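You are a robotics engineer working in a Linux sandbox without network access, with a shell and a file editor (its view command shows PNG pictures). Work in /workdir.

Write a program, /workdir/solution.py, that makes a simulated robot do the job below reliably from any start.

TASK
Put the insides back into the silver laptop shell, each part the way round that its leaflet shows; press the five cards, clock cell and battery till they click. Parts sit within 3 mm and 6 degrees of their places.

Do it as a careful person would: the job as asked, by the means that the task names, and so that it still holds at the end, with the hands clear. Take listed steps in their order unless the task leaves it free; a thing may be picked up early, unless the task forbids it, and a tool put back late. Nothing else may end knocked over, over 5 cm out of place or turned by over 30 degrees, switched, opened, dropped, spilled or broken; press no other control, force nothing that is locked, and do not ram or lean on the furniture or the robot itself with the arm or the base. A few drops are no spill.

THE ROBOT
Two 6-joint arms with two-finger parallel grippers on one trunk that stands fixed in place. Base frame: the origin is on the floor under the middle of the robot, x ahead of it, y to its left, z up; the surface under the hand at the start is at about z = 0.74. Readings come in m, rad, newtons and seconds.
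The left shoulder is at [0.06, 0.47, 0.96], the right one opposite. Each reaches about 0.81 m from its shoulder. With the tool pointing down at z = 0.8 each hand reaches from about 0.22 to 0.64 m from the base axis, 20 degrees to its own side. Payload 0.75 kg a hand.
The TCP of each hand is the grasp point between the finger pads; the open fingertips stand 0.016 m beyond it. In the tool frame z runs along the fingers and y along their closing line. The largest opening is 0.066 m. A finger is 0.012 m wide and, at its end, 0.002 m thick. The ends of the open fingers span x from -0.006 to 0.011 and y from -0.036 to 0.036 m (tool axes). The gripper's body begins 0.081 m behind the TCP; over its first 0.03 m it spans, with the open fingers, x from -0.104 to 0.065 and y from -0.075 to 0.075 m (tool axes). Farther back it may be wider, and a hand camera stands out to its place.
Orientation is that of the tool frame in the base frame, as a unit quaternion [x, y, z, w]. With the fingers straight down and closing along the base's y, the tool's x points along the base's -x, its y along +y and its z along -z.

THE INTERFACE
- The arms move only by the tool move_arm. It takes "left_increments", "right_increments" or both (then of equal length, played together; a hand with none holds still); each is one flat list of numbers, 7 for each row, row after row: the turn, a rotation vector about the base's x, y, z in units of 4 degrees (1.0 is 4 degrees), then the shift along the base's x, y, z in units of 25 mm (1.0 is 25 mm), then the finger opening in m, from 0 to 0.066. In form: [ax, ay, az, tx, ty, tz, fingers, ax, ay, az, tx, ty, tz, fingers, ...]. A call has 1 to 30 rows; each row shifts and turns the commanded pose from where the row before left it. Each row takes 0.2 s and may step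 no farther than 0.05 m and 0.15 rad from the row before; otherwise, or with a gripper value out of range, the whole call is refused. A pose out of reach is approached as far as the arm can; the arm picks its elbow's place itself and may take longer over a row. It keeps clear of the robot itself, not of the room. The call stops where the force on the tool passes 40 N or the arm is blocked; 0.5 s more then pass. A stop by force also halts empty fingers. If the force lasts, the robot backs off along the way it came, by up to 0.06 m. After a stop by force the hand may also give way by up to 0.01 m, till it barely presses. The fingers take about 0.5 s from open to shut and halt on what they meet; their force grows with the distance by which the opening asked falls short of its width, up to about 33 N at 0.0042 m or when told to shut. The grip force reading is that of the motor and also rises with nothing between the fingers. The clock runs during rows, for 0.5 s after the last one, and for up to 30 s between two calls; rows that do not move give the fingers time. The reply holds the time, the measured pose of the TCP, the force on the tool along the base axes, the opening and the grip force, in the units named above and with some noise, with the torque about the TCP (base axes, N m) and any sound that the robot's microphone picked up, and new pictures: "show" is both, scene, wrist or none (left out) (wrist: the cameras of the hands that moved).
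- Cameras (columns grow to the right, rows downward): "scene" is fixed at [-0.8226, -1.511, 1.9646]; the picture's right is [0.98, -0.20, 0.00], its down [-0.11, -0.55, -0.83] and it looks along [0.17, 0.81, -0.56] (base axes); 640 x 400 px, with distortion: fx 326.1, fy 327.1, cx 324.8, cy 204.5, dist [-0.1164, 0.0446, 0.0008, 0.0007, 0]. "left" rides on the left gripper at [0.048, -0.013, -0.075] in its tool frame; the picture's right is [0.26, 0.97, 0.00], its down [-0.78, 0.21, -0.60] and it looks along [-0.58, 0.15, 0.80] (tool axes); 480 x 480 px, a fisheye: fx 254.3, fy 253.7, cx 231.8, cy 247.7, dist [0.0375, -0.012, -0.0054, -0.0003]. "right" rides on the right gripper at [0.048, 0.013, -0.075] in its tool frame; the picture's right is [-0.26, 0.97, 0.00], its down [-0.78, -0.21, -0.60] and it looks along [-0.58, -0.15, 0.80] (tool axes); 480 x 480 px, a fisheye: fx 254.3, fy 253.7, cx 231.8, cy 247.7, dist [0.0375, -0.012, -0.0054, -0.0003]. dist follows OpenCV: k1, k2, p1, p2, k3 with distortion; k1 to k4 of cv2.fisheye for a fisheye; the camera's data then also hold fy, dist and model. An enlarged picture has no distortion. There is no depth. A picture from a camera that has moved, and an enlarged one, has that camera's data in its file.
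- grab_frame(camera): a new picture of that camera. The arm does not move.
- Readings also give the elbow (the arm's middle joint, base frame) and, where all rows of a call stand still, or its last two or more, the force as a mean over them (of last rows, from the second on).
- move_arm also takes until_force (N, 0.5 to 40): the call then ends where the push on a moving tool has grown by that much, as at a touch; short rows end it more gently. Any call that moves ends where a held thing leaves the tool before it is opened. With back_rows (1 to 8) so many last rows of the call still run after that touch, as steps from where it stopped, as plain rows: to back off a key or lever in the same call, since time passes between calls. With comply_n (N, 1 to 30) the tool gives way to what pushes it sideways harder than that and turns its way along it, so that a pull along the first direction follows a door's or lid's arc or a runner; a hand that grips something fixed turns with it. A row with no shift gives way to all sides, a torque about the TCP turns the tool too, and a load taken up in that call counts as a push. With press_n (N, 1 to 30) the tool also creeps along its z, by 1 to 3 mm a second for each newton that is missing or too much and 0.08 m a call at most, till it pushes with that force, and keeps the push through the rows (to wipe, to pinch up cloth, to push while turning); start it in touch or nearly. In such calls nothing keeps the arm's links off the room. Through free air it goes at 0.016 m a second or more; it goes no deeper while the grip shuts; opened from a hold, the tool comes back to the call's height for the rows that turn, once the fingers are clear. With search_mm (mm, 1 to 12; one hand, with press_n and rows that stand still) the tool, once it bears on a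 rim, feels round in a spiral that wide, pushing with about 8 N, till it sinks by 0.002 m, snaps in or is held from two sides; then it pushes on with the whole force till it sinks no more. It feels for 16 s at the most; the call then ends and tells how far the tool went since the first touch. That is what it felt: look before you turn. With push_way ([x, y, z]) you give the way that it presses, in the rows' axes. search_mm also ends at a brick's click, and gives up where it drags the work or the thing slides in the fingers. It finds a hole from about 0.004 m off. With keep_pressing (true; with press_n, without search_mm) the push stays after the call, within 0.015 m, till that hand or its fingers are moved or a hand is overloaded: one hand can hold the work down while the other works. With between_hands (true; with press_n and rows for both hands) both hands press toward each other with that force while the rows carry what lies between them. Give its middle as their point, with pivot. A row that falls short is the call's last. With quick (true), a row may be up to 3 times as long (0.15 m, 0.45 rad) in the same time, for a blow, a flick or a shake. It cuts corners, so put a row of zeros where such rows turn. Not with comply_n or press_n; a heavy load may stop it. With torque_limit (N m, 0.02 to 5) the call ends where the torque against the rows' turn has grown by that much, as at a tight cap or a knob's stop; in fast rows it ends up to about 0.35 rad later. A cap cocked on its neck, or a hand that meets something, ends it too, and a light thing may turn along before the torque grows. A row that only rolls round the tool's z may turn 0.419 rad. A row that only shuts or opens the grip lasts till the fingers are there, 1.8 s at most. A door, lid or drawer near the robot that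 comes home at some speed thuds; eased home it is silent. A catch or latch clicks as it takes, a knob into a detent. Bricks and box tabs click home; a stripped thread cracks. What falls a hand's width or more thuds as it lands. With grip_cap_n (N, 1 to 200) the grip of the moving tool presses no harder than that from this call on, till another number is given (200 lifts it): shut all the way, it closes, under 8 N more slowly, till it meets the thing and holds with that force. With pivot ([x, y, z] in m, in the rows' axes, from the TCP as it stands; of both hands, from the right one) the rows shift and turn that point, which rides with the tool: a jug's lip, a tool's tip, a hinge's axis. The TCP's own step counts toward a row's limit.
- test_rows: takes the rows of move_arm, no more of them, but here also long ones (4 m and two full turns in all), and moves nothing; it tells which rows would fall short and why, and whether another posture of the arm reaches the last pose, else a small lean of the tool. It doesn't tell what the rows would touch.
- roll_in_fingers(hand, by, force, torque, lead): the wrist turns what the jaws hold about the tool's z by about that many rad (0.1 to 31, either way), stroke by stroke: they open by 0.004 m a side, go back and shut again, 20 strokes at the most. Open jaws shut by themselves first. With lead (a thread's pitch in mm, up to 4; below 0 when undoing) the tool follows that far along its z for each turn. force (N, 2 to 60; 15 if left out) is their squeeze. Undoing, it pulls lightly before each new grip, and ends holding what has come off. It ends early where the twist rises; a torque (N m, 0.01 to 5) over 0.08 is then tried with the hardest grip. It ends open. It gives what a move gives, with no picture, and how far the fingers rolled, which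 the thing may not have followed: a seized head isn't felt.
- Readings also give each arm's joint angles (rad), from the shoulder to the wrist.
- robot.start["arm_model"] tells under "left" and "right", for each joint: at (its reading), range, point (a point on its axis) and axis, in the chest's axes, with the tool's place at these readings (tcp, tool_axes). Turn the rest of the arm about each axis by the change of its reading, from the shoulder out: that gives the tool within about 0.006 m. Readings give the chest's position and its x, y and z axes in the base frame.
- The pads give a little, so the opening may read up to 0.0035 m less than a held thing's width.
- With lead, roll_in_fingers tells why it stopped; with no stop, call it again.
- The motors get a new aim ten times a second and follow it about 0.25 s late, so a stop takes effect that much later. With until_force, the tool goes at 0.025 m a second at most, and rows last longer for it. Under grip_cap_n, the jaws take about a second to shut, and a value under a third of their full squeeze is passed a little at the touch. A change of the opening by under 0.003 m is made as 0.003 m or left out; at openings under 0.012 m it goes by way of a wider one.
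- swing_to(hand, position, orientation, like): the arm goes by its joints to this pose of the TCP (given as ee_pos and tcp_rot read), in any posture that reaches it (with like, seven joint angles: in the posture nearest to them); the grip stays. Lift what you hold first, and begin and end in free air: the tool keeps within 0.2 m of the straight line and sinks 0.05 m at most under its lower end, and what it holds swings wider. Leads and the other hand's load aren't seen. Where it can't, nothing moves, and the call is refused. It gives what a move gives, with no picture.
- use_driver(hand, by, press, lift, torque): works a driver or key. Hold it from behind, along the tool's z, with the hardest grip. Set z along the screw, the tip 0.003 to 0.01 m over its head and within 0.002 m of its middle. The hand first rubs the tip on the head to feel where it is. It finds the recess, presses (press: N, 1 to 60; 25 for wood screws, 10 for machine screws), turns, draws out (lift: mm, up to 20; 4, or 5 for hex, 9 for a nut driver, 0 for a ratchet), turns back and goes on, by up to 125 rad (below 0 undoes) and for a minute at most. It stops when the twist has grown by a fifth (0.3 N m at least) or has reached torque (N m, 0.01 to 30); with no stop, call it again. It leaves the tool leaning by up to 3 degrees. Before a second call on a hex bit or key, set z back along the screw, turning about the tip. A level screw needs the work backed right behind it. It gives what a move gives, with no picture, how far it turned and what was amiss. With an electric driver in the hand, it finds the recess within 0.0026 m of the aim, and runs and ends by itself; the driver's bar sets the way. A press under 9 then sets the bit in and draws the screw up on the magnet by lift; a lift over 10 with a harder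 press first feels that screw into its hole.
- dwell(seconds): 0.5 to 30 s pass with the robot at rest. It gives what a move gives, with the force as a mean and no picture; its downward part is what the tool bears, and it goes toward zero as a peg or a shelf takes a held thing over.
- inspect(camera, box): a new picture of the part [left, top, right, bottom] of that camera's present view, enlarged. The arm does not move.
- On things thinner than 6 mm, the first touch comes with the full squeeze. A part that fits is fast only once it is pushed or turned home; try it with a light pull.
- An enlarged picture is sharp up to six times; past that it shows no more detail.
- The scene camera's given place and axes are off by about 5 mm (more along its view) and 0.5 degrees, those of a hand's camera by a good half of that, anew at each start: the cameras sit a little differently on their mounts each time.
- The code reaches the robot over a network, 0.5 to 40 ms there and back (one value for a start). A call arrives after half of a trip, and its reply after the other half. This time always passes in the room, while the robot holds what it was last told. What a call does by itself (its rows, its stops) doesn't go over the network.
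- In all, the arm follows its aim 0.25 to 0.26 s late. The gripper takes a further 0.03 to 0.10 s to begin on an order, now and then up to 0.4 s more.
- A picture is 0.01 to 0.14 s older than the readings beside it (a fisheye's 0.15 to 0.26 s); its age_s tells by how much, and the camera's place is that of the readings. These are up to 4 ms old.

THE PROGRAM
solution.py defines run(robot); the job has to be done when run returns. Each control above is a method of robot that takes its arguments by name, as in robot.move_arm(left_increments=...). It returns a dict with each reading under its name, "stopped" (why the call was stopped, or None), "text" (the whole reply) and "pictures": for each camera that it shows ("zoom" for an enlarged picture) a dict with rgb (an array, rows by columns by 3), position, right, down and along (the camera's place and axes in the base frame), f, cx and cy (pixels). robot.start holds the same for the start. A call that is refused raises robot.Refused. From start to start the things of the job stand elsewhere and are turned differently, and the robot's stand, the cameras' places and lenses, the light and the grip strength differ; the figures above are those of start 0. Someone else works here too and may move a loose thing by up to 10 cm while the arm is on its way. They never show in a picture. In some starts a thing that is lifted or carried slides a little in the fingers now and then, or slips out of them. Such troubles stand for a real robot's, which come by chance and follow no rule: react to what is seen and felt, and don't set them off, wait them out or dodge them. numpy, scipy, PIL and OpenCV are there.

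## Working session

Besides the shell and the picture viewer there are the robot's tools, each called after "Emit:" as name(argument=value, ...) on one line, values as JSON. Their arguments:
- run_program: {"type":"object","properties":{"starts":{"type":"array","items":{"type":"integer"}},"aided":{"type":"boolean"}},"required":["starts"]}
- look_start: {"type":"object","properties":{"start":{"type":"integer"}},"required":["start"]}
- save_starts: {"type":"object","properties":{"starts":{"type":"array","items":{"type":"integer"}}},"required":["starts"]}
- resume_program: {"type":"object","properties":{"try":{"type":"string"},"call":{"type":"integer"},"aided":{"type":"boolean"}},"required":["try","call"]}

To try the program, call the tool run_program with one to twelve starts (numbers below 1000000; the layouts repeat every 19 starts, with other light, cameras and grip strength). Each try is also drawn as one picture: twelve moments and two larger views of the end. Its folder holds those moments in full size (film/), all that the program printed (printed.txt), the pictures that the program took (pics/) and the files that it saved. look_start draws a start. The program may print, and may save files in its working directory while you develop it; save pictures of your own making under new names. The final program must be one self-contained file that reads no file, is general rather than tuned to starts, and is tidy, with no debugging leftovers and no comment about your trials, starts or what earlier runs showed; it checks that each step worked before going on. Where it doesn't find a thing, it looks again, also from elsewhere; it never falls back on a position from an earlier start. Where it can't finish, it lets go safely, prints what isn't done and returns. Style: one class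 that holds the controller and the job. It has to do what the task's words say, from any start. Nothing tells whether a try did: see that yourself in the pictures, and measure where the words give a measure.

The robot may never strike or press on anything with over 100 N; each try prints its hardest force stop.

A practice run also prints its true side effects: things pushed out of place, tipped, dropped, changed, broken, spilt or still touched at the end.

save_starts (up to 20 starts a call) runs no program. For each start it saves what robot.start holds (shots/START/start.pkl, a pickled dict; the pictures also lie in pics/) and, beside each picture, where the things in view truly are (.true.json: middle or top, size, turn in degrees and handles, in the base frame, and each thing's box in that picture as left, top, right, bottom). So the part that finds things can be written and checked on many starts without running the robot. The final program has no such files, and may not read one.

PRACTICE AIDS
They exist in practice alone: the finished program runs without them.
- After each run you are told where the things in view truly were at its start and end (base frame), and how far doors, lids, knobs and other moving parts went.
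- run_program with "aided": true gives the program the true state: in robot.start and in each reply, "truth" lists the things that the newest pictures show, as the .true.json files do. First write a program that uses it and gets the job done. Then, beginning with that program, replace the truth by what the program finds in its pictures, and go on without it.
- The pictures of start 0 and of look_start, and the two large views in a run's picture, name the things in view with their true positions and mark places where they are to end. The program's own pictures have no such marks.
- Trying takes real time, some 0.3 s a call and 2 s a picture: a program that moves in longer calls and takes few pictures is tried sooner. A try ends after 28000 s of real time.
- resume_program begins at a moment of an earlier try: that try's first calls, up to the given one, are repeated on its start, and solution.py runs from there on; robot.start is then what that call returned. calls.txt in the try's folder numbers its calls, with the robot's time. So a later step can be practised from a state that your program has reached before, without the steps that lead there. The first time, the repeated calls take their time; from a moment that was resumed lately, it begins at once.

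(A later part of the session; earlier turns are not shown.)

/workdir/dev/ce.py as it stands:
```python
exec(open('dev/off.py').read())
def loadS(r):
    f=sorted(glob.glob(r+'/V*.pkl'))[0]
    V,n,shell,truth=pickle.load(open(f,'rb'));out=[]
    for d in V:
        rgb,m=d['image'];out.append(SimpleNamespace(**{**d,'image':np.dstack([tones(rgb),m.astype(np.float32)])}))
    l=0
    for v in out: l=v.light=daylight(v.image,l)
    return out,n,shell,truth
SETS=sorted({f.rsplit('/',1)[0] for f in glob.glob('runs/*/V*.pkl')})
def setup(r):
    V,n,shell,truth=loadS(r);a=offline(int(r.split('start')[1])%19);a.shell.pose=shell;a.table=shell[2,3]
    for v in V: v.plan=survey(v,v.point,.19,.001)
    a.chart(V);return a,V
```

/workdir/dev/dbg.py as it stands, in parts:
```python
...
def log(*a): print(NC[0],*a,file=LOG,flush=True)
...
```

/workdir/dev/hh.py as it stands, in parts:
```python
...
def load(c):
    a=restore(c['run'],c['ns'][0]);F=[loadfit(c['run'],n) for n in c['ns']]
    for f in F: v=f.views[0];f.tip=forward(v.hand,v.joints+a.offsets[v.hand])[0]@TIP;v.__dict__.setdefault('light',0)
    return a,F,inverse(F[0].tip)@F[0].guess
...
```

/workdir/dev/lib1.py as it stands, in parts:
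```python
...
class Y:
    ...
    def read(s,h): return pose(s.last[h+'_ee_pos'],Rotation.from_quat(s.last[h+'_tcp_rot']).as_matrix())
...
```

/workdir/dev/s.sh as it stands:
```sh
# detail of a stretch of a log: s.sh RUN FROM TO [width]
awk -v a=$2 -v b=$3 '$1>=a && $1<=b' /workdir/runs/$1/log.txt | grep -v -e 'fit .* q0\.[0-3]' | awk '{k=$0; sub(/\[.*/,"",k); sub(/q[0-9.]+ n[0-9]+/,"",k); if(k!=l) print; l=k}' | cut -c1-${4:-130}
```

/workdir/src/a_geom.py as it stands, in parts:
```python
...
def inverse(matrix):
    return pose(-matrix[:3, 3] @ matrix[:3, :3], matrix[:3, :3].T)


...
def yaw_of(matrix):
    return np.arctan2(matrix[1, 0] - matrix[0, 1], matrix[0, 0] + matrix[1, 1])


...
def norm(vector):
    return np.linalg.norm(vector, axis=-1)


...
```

View /tmp/a.png

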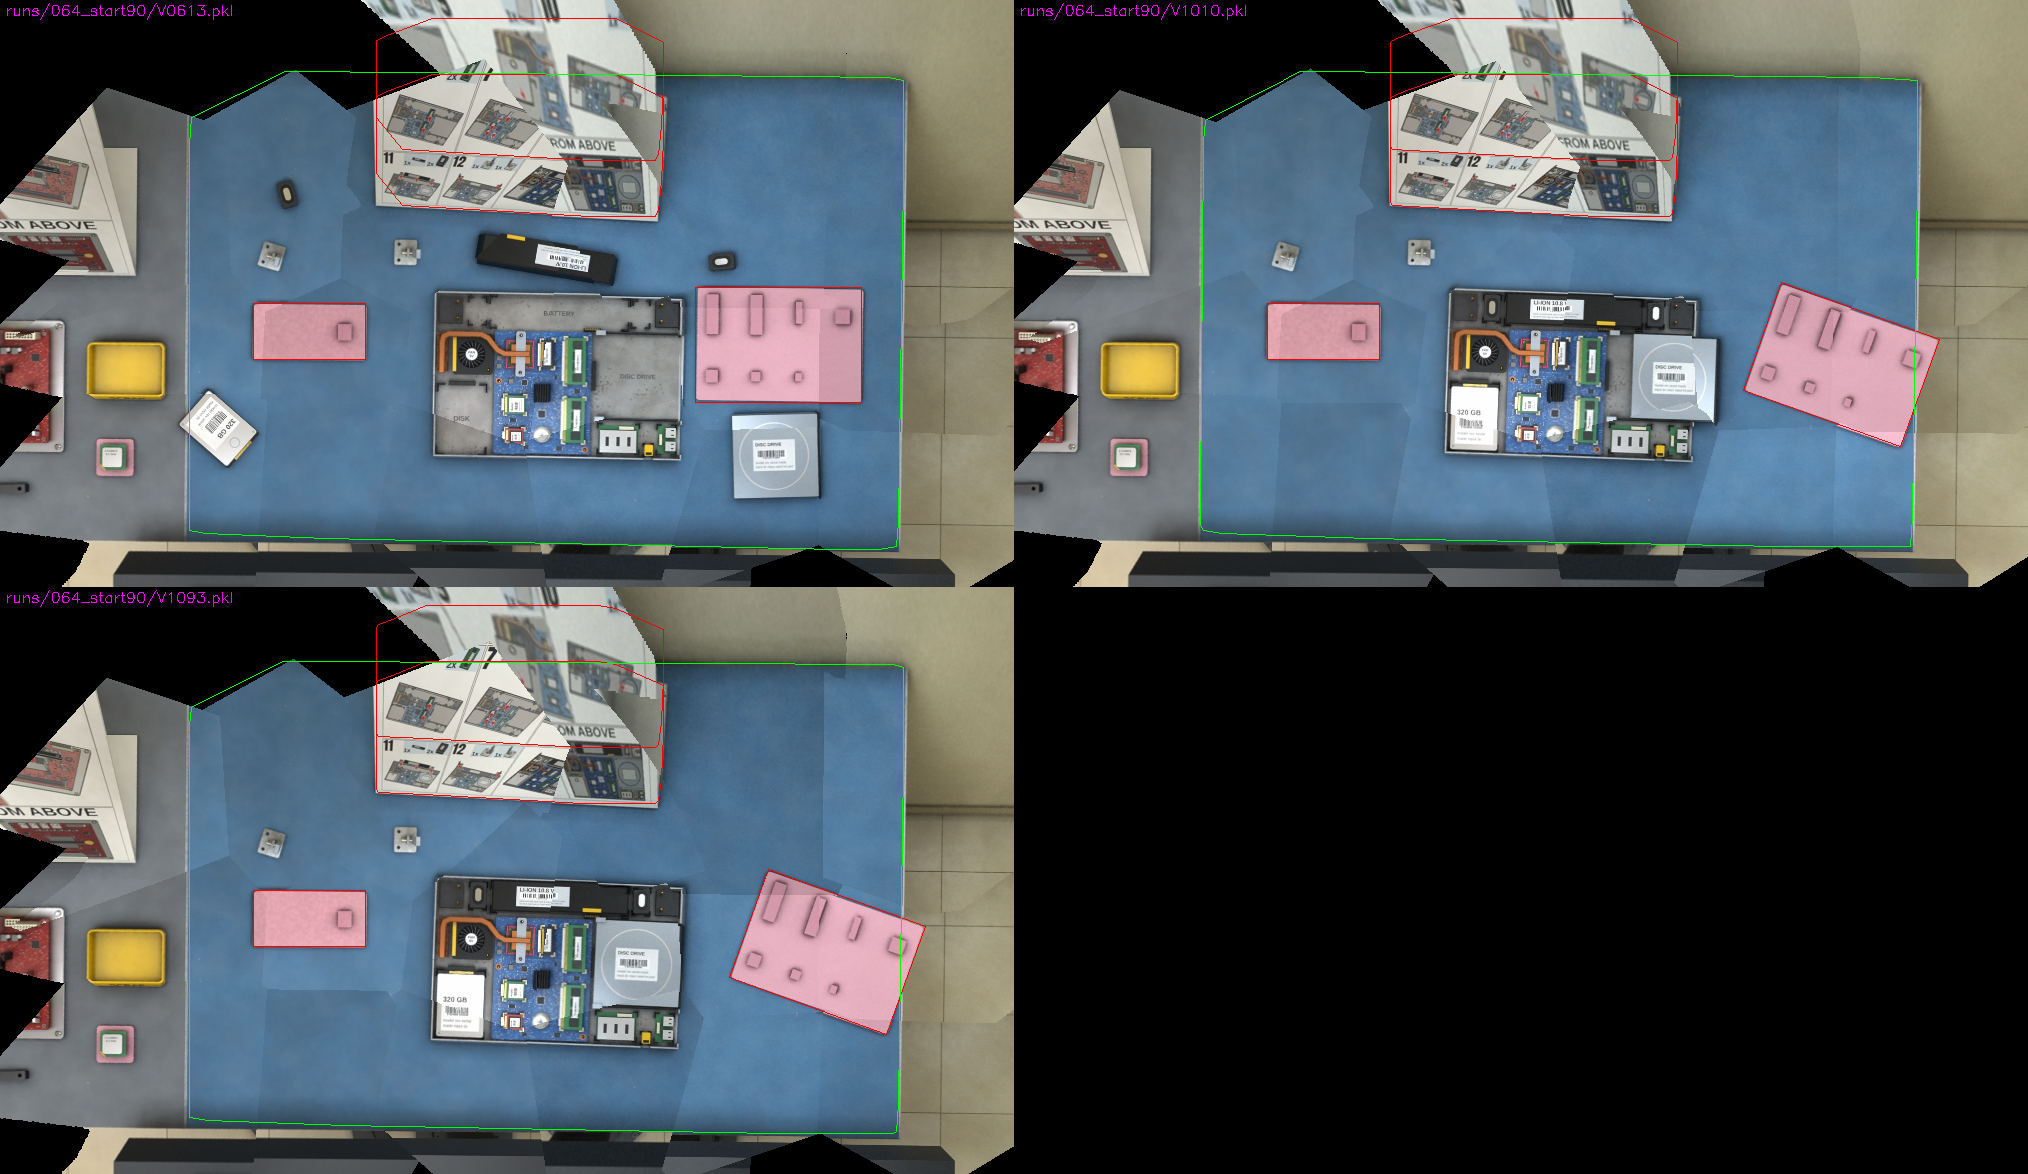

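```bash
cd /workdir; bash dev/s.sh 064_start90 785 965 150 | grep -v '  fit' | head -120; ls runs/064_start90/pics | sed -n 1,3p; cat dev/pic.py; head -c 1500 runs/064_start90/printed.txt
```

```text
785 STATE drive t=1455 cpu=99
787   at [431.7 -185.1 4.7 | -0.3 0.6 87.4] ([0.431, -0.181, 0.751], -92.0, 0)
787  > nudge drive
787   SETBACK in nudge the fingers have no room to push it home
787 LETGO RuntimeError: the fingers have no room to push it home
787  > follow_shell
789 STATE speaker t=1460 cpu=100
791   at [707.4 369.9 2.2 | 0.2 0.1 -73.7] ([0.702, 0.376, 0.746], -73.0, 0) ([0.609, -0.274, 0.746], -174.0, 0)
791    route speaker c1.3 left w24 tip[-0.   0.6  6.5] lean30 
791  > pick speaker
799    lower h 0.1 miss [ 0.1  0.6 -0.1  1.7] bear 2.6/5.3
800    pinch gap 23.0 F 22.3
802    route speaker c0.6 left w24 tip[-0.3 -0.2  6.4] lean29 
802  > insert left
813    lower h 3.3 miss [-0.1  0.9 -3.3  6.4] bear 6.4/5.5
814    hop miss [-0.1  0.  -1.7 -4.7]
822    lower h -1.3 miss [-0.6  0.6  1.3  1.5] bear 6.8/5.5
830    inspect speaker True [0.4 0.4 0.1 | 0.3 -0.2 -0.0][0.4 0.4 -0.0 | 0.0 -0.0 -0.0]
830 STATE speaker t=1534 cpu=101
832   at [609.5 -280.8 1.7 | 0.0 -0.1 -174.5] ([0.532, 0.088, 0.75], -92.0, 0) ([0.609, -0.274, 0.746], -174.0, 0)
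832    route speaker c1.0 right w24 tip[-0.  -0.3  5. ] lean12 
832  > pick speaker
836    lower h 0.2 miss [ 3.   2.3 -0.2 -2.2] bear 2.1/5.3
837    pinch gap 23.0 F 23.2
839    route speaker c0.4 right w24 tip[-0.   0.5  7.6] lean11 
839  > insert right
856    lower h -1.4 miss [ 0.4 -0.8  1.4 -3.8] bear 6.9/5.3
863    inspect speaker True [-0.2 0.3 0.0 | -0.8 -2.4 179.3][-0.2 0.4 0.0 | 0.0 0.0 179.3]
863 STATE battery t=1587 cpu=102
865   at [613.0 -18.3 -0.6 | 0.6 -0.2 80.6] ([0.609, -0.012, 0.749], 81.0, 0)
865    route battery c14.1 right w44 tip[-88.9  -0.   12.4] lean36 RELAY [613.0 -258.3 -0.6 | 0.6 -0.2 80.6] TOW
865  > pick battery
871    lower h -1.9 miss [ 1.9  0.5  1.9 -2.9] bear 2.9/5.5
872    hop miss [-1.6  0.3 -0.1  3.5]
872    lower h 0.1 miss [-1.6  0.3 -0.1  3.5] bear 1.5/5.5
873    pinch gap 43.6 F 33.1
878 STATE battery t=1623 cpu=104
880   at [608.2 -249.5 1.0 | 0.7 -0.7 82.0] ([0.608, -0.242, 0.749], 83.0, 0)
880    route battery c5.1 right w44 tip[ 0.4 -0.  11. ] lean18 RELAY [305.9 -299.9 1.2 | 0.0 0.0 -62.3] 
880  > pick battery
886    lower h -1.5 miss [ 0.7 -0.3  1.5  0.2] bear 2.3/4.7
887    hop miss [ 0.2  0.3 -0.   5.1]
887    lower h 0.0 miss [ 0.2  0.3 -0.   5.1] bear 0.8/4.7
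888    pinch gap 43.6 F 33.3
890    route battery c4.5 right w44 tip[-0.6  0.4 11.9] lean18 RELAY [305.9 -299.9 1.2 | 0.0 0.0 -62.3] 
890  > put_down right
899    lower h -0.9 miss [0.4 0.1 0.9 1. ] bear 4.6/3.4
902 STATE battery t=1666 cpu=108
904   at [305.5 -300.9 0.6 | -0.2 -0.3 -62.4] ([0.307, -0.298, 0.749], -62.0, 0)
904    route battery c1.3 right w44 tip[-0.6  0.  12. ] lean30 
904  > pick battery
910    lower h 0.3 miss [-1.  -0.4 -0.3 -3.7] bear 3.2/5.7
911    pinch gap 43.6 F 33.4
913    route battery c0.6 right w44 tip[-0.6 -0.3 13.3] lean30 
913  > insert right
927    lower h 2.0 miss [-0.5 -1.  -2.   0. ] bear 3.0/2.6
932    inspect battery True [-0.7 1.0 5.5 | 2.1 0.7 0.3][-0.2 0.6 0.0 | 0.0 0.0 0.4]
939    TEXT heard: snap
940    press battery True
940  > review
944    inspect jack True [-0.0 0.1 -0.1 | 0.2 0.4 0.3][-0.0 0.1 0.0 | 0.0 -0.0 0.3]
950    inspect pipe True [0.8 -0.7 -1.3 | 0.0 -1.0 0.6][0.8 -0.6 0.0 | 0.0 -0.0 0.6]
956    inspect port True [0.1 -0.0 0.4 | -0.1 0.1 0.3][0.1 -0.0 -0.0 | -0.0 0.0 0.3]
960    inspect reader True [0.0 0.1 -0.1 | -0.1 0.3 -0.3][0.0 0.1 0.0 | 0.0 -0.0 -0.3]
964    inspect caddy True [0.2 -0.5 -0.2 | -0.8 -0.4 -0.2][0.2 -0.5 -0.0 | -0.0 0.0 -0.2]
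000_left.json
000_left.png
000_right.json
import glob,cv2,numpy as np,sys
r='/workdir/runs/'+sys.argv[1]
L=open(r+'/calls.txt').read().split('\n')
k=[int(l.split()[0]) for l in L if l.endswith('inspect')]
F=sorted(glob.glob(r+'/pics/*zoom*.png'),key=lambda f:int(f.split('/')[-1].split('_')[0]))
ims=[]
for n in sys.argv[2:]:
    i=np.argmin(np.abs(np.array(k)-int(n)));im=cv2.resize(cv2.imread(F[i]),(400,400));cv2.putText(im,str(k[i]),(5,15),0,.5,(255,0,255));ims.append(im)
while len(ims)>4 and len(ims)%4: ims.append(0*ims[0])
cv2.imwrite('/tmp/a.png',np.vstack([np.hstack(ims[i:i+4]) for i in range(0,len(ims),4)]))
t=2425 NOT DONE: []
```

View /workdir/runs/064_start90/film.png

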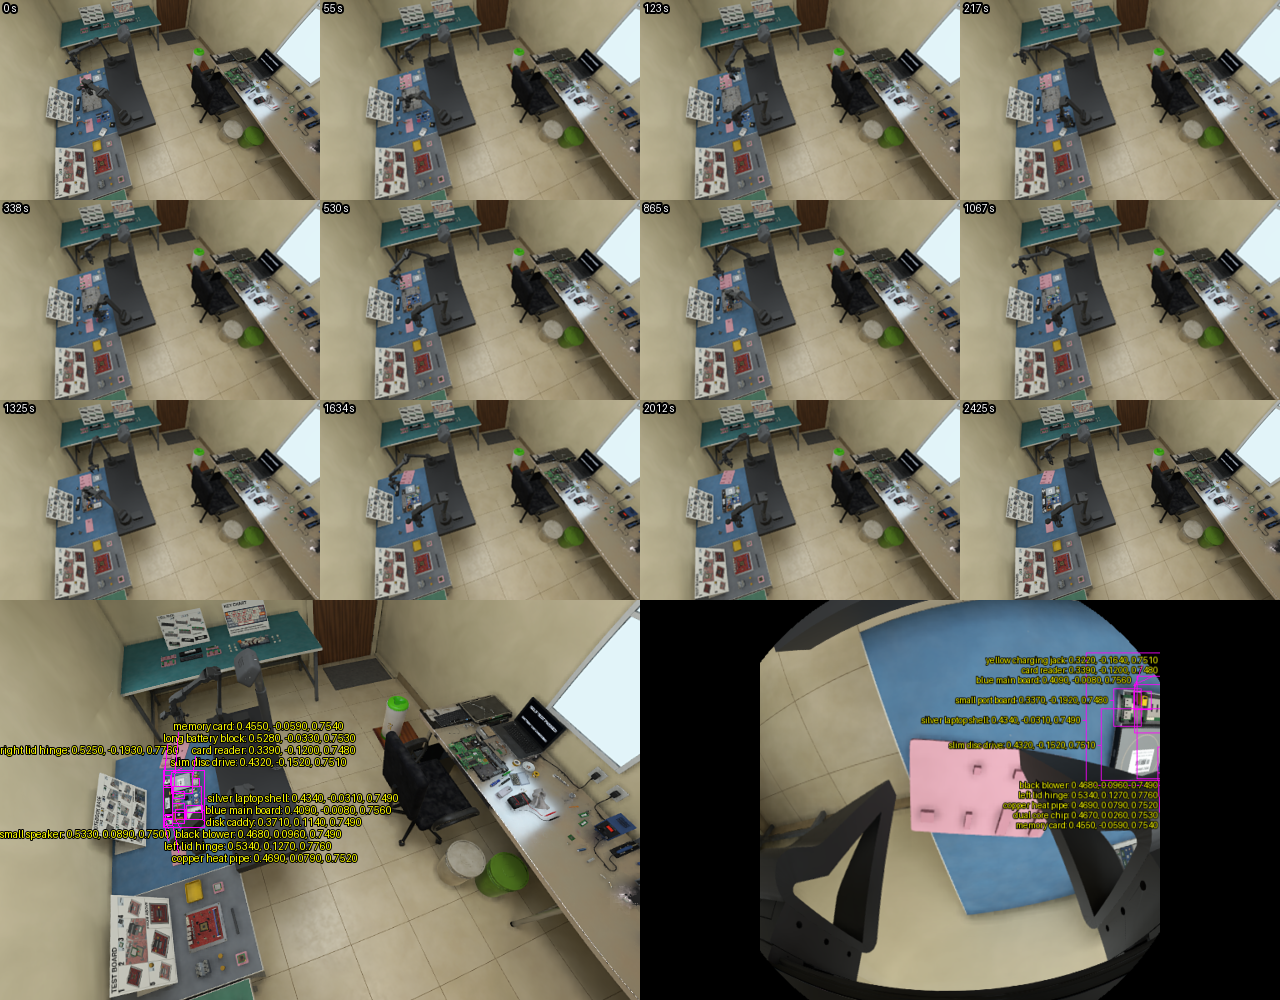

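```bash
cd /workdir; bash dev/s.sh 064_start90 680 760 130 | grep -v '  fit'; grep -n inspect runs/064_start90/calls.txt | awk '{print $1}' | cut -d: -f2 | awk '$1>660 && $1<905' | tr '\n' ' '; python3 dev/pic.py 064_start90 690 700 712 724 726 740 745 757 759 832 834 880
```

```text
698    lower h -0.6 miss [0.7 1.2 0.6 1.3] bear 5.0/4.5
698  > lay_down left
703    inspect caddy True [0.6 -0.2 1.2 | -0.4 0.2 -0.2][0.6 -0.2 0.0 | 0.0 0.0 -0.2]
703 STATE drive t=1316 cpu=89
705   at [317.8 -362.3 -0.6 | -0.1 0.3 91.5] ([0.321, -0.359, 0.747], -88.0, 0)
708    lower h -0.2 miss [1.4 1.  0.2 0.6] bear 3.5/5.7
710    shove right 71.1 to [324.3 -291.8 -0.6 | -0.1 0.3 89.4]
710 STATE drive t=1333 cpu=90
713   at [319.3 -292.6 -0.5 | 0.3 -0.0 88.9] ([0.32, -0.29, 0.747], -91.0, 0)
713  > stand_up drive
717    lower h -1.7 miss [ 1.  -0.   1.7 -1.6] bear 3.1/5.8
722  > follow_shell
724 STATE upright drive t=1372 cpu=91
726   at [320.2 -222.2 1.1 | 0.0 -0.0 87.7] ([0.32, -0.219, 0.804], -92.0, 90)
726    route upright drive c0.4 right w13 tip[ -0.    0.1 104.5] lean6 
726  > pick upright drive
732    lower h 0.2 miss [-0.  -0.7 -0.2  1.9] bear 3.0/5.6
733    pinch gap 12.0 F 32.6
735    route upright drive c0.2 right w13 tip[ -1.1  -0.  105.9] lean6 
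735  > insert right
752    lower h 2.1 miss [-0.3 -1.8 -2.1 -0.5] bear 5.5/3.9
752  > lay_down right
757    inspect drive False [-29.1 0.3 -0.2 | 0.1 0.7 -0.4][-29.1 0.3 -0.2 | 0.1 0.7 -0.4]
757 STATE drive t=1422 cpu=93
759   at [431.8 -185.0 4.8 | -0.4 0.7 87.4] ([0.431, -0.181, 0.751], -92.0, 0)
759  > nudge drive
759   SETBACK in nudge the fingers have no room to push it home
759 LETGO RuntimeError: the fingers have no room to push it home
759  > follow_shell
668 670 672 679 681 682 703 705 713 724 726 728 735 737 738 757 759 761 763 765 767 769 771 773 775 777 779 781 783 785 787 789 791 794 802 805 806 827 830 832 834 839 843 844 861 863 865 868 880 882 890 893 904 
```

View /tmp/a.png

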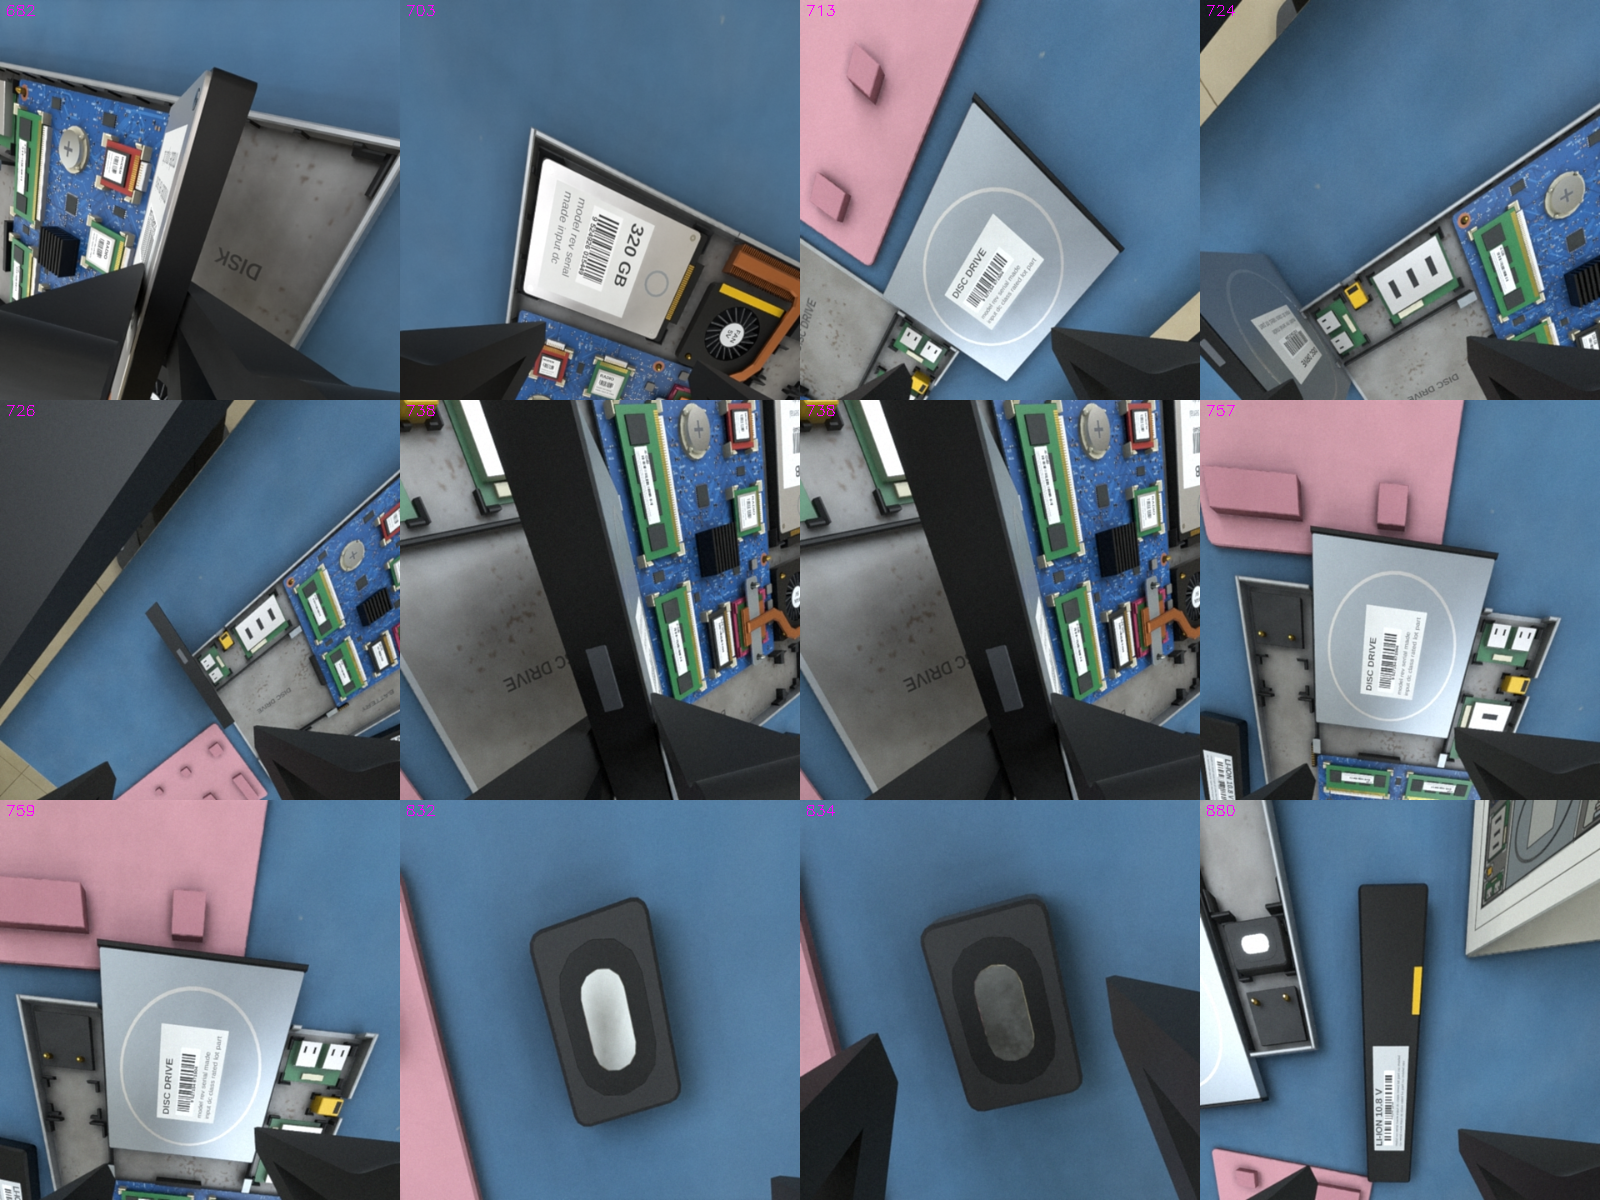

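```bash
cd /workdir; cat > dev/pads.py <<'E'
import sys
ARGS=sys.argv[1:]
__name__='x'; exec(open('dev/mo.py').read())
for run in ARGS:
    seq=[]
    for f in sorted(glob.glob(run+'/state*.pkl')):
        d,n=pickle.load(open(f,'rb'))
        pads=sorted([t.solids[0].outline for t in d['clutter'] if t.kind=='pad'],key=lambda o:-cv2.contourArea(np.float32(o)))
        key=[(round(o.mean(0)[0],3),round(o.mean(0)[1],3),round(np.degrees(np.arctan2(*(o[1]-o[0])[::-1]))%90)) for o in pads if len(o)==4]
        if key and (not seq or key!=seq[-1][1]): seq.append((n,key))
    sh=[pickle.load(open(f,'rb'))[0]['shell'].pose for f in sorted(glob.glob(run+'/state*.pkl'))]
    out=[]
    for k in seq[0][1]:
        e=min(seq[-1][1],key=lambda q:np.hypot(q[0]-k[0],q[1]-k[1]))
        out.append('%.0fmm %+d°'%(1e3*np.hypot(e[0]-k[0],e[1]-k[1]),(e[2]-k[2]+45)%90-45))
    tows=sum('TOW' in l for l in open(run+'/log.txt'))
    print(run,len(seq),out,'shell %.0fmm %.0f°'%(1e3*norm((sh[-1]-sh[0])[:2,3]),np.degrees(yaw_of(inverse(sh[0])@sh[-1]))),'tows',tows)
E
python3 dev/pads.py $(ls -d runs/06[0-4]_*) 2>&1 | tail -40
```

```text
runs/060_start0 1 ['0mm +0°', '0mm +0°'] shell 17mm -1° tows 0
runs/060_start19 1 ['0mm +0°', '0mm +0°'] shell 15mm -1° tows 0
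runs/060_start2 1 ['0mm +0°', '0mm +0°'] shell 15mm -1° tows 0
runs/060_start21 1 ['0mm +0°', '0mm +0°'] shell 14mm -1° tows 0
runs/060_start38 1 ['0mm +0°', '0mm +0°'] shell 15mm -1° tows 0
runs/060_start40 1 ['0mm +0°', '0mm +0°'] shell 12mm -1° tows 0
runs/061_start0 1 ['0mm +0°', '0mm +0°'] shell 15mm -1° tows 0
runs/061_start19 1 ['0mm +0°', '0mm +0°'] shell 76mm -5° tows 0
runs/061_start2 1 ['0mm +0°', '0mm +0°'] shell 14mm -1° tows 0
runs/061_start21 1 ['0mm +0°', '0mm +0°'] shell 12mm -1° tows 0
runs/061_start38 1 ['0mm +0°', '0mm +0°'] shell 16mm -1° tows 0
runs/061_start40 1 ['0mm +0°', '0mm +0°'] shell 13mm -0° tows 0
runs/062_start45 1 ['0mm +0°', '0mm +0°'] shell 2mm -1° tows 1
runs/062_start46 1 ['0mm +0°', '0mm +0°'] shell 2mm -1° tows 0
runs/062_start49 4 ['1mm +0°', '0mm +0°'] shell 2mm -0° tows 0
runs/062_start50 4 ['1mm +1°', '0mm +0°'] shell 2mm 0° tows 1
runs/062_start56 3 ['0mm +0°', '0mm +0°'] shell 4mm -2° tows 1
runs/062_start57 2 ['0mm +1°', '0mm +0°'] shell 2mm -1° tows 1
runs/062_start59 2 ['1mm -1°', '0mm +0°'] shell 3mm -0° tows 1
runs/063_start68 3 ['1mm +0°', '0mm +0°'] shell 1mm -1° tows 0
runs/063_start75 4 ['1mm +0°', '1mm +0°'] shell 5mm -1° tows 1
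runs/063_start76 3 ['1mm +0°', '0mm +0°'] shell 1mm -1° tows 1
runs/063_start77 3 ['0mm +0°', '2mm +0°'] shell 2mm -1° tows 1
runs/063_start78 2 ['2mm -1°', '0mm +0°'] shell 8mm 1° tows 1
runs/063_start81 1 ['0mm +0°', '0mm +0°'] shell 4mm -1° tows 1
runs/063_start85 3 ['1mm +0°', '0mm +1°'] shell 2mm 0° tows 1
runs/064_start79 3 ['1mm +0°', '2mm +0°'] shell 1mm -0° tows 0
runs/064_start80 3 ['2mm +1°', '0mm +0°'] shell 5mm -1° tows 0
runs/064_start82 1 ['0mm +0°', '0mm +0°'] shell 3mm -1° tows 1
runs/064_start86 1 ['0mm +0°', '0mm +0°'] shell 3mm -1° tows 0
runs/064_start89 2 ['1mm +0°', '0mm -1°'] shell 1mm -1° tows 1
runs/064_start90 3 ['79mm -20°', '2mm +0°'] shell 2mm -1° tows 1
runs/064_start95 2 ['1mm +0°', '0mm +0°'] shell 2mm -1° tows 1
```

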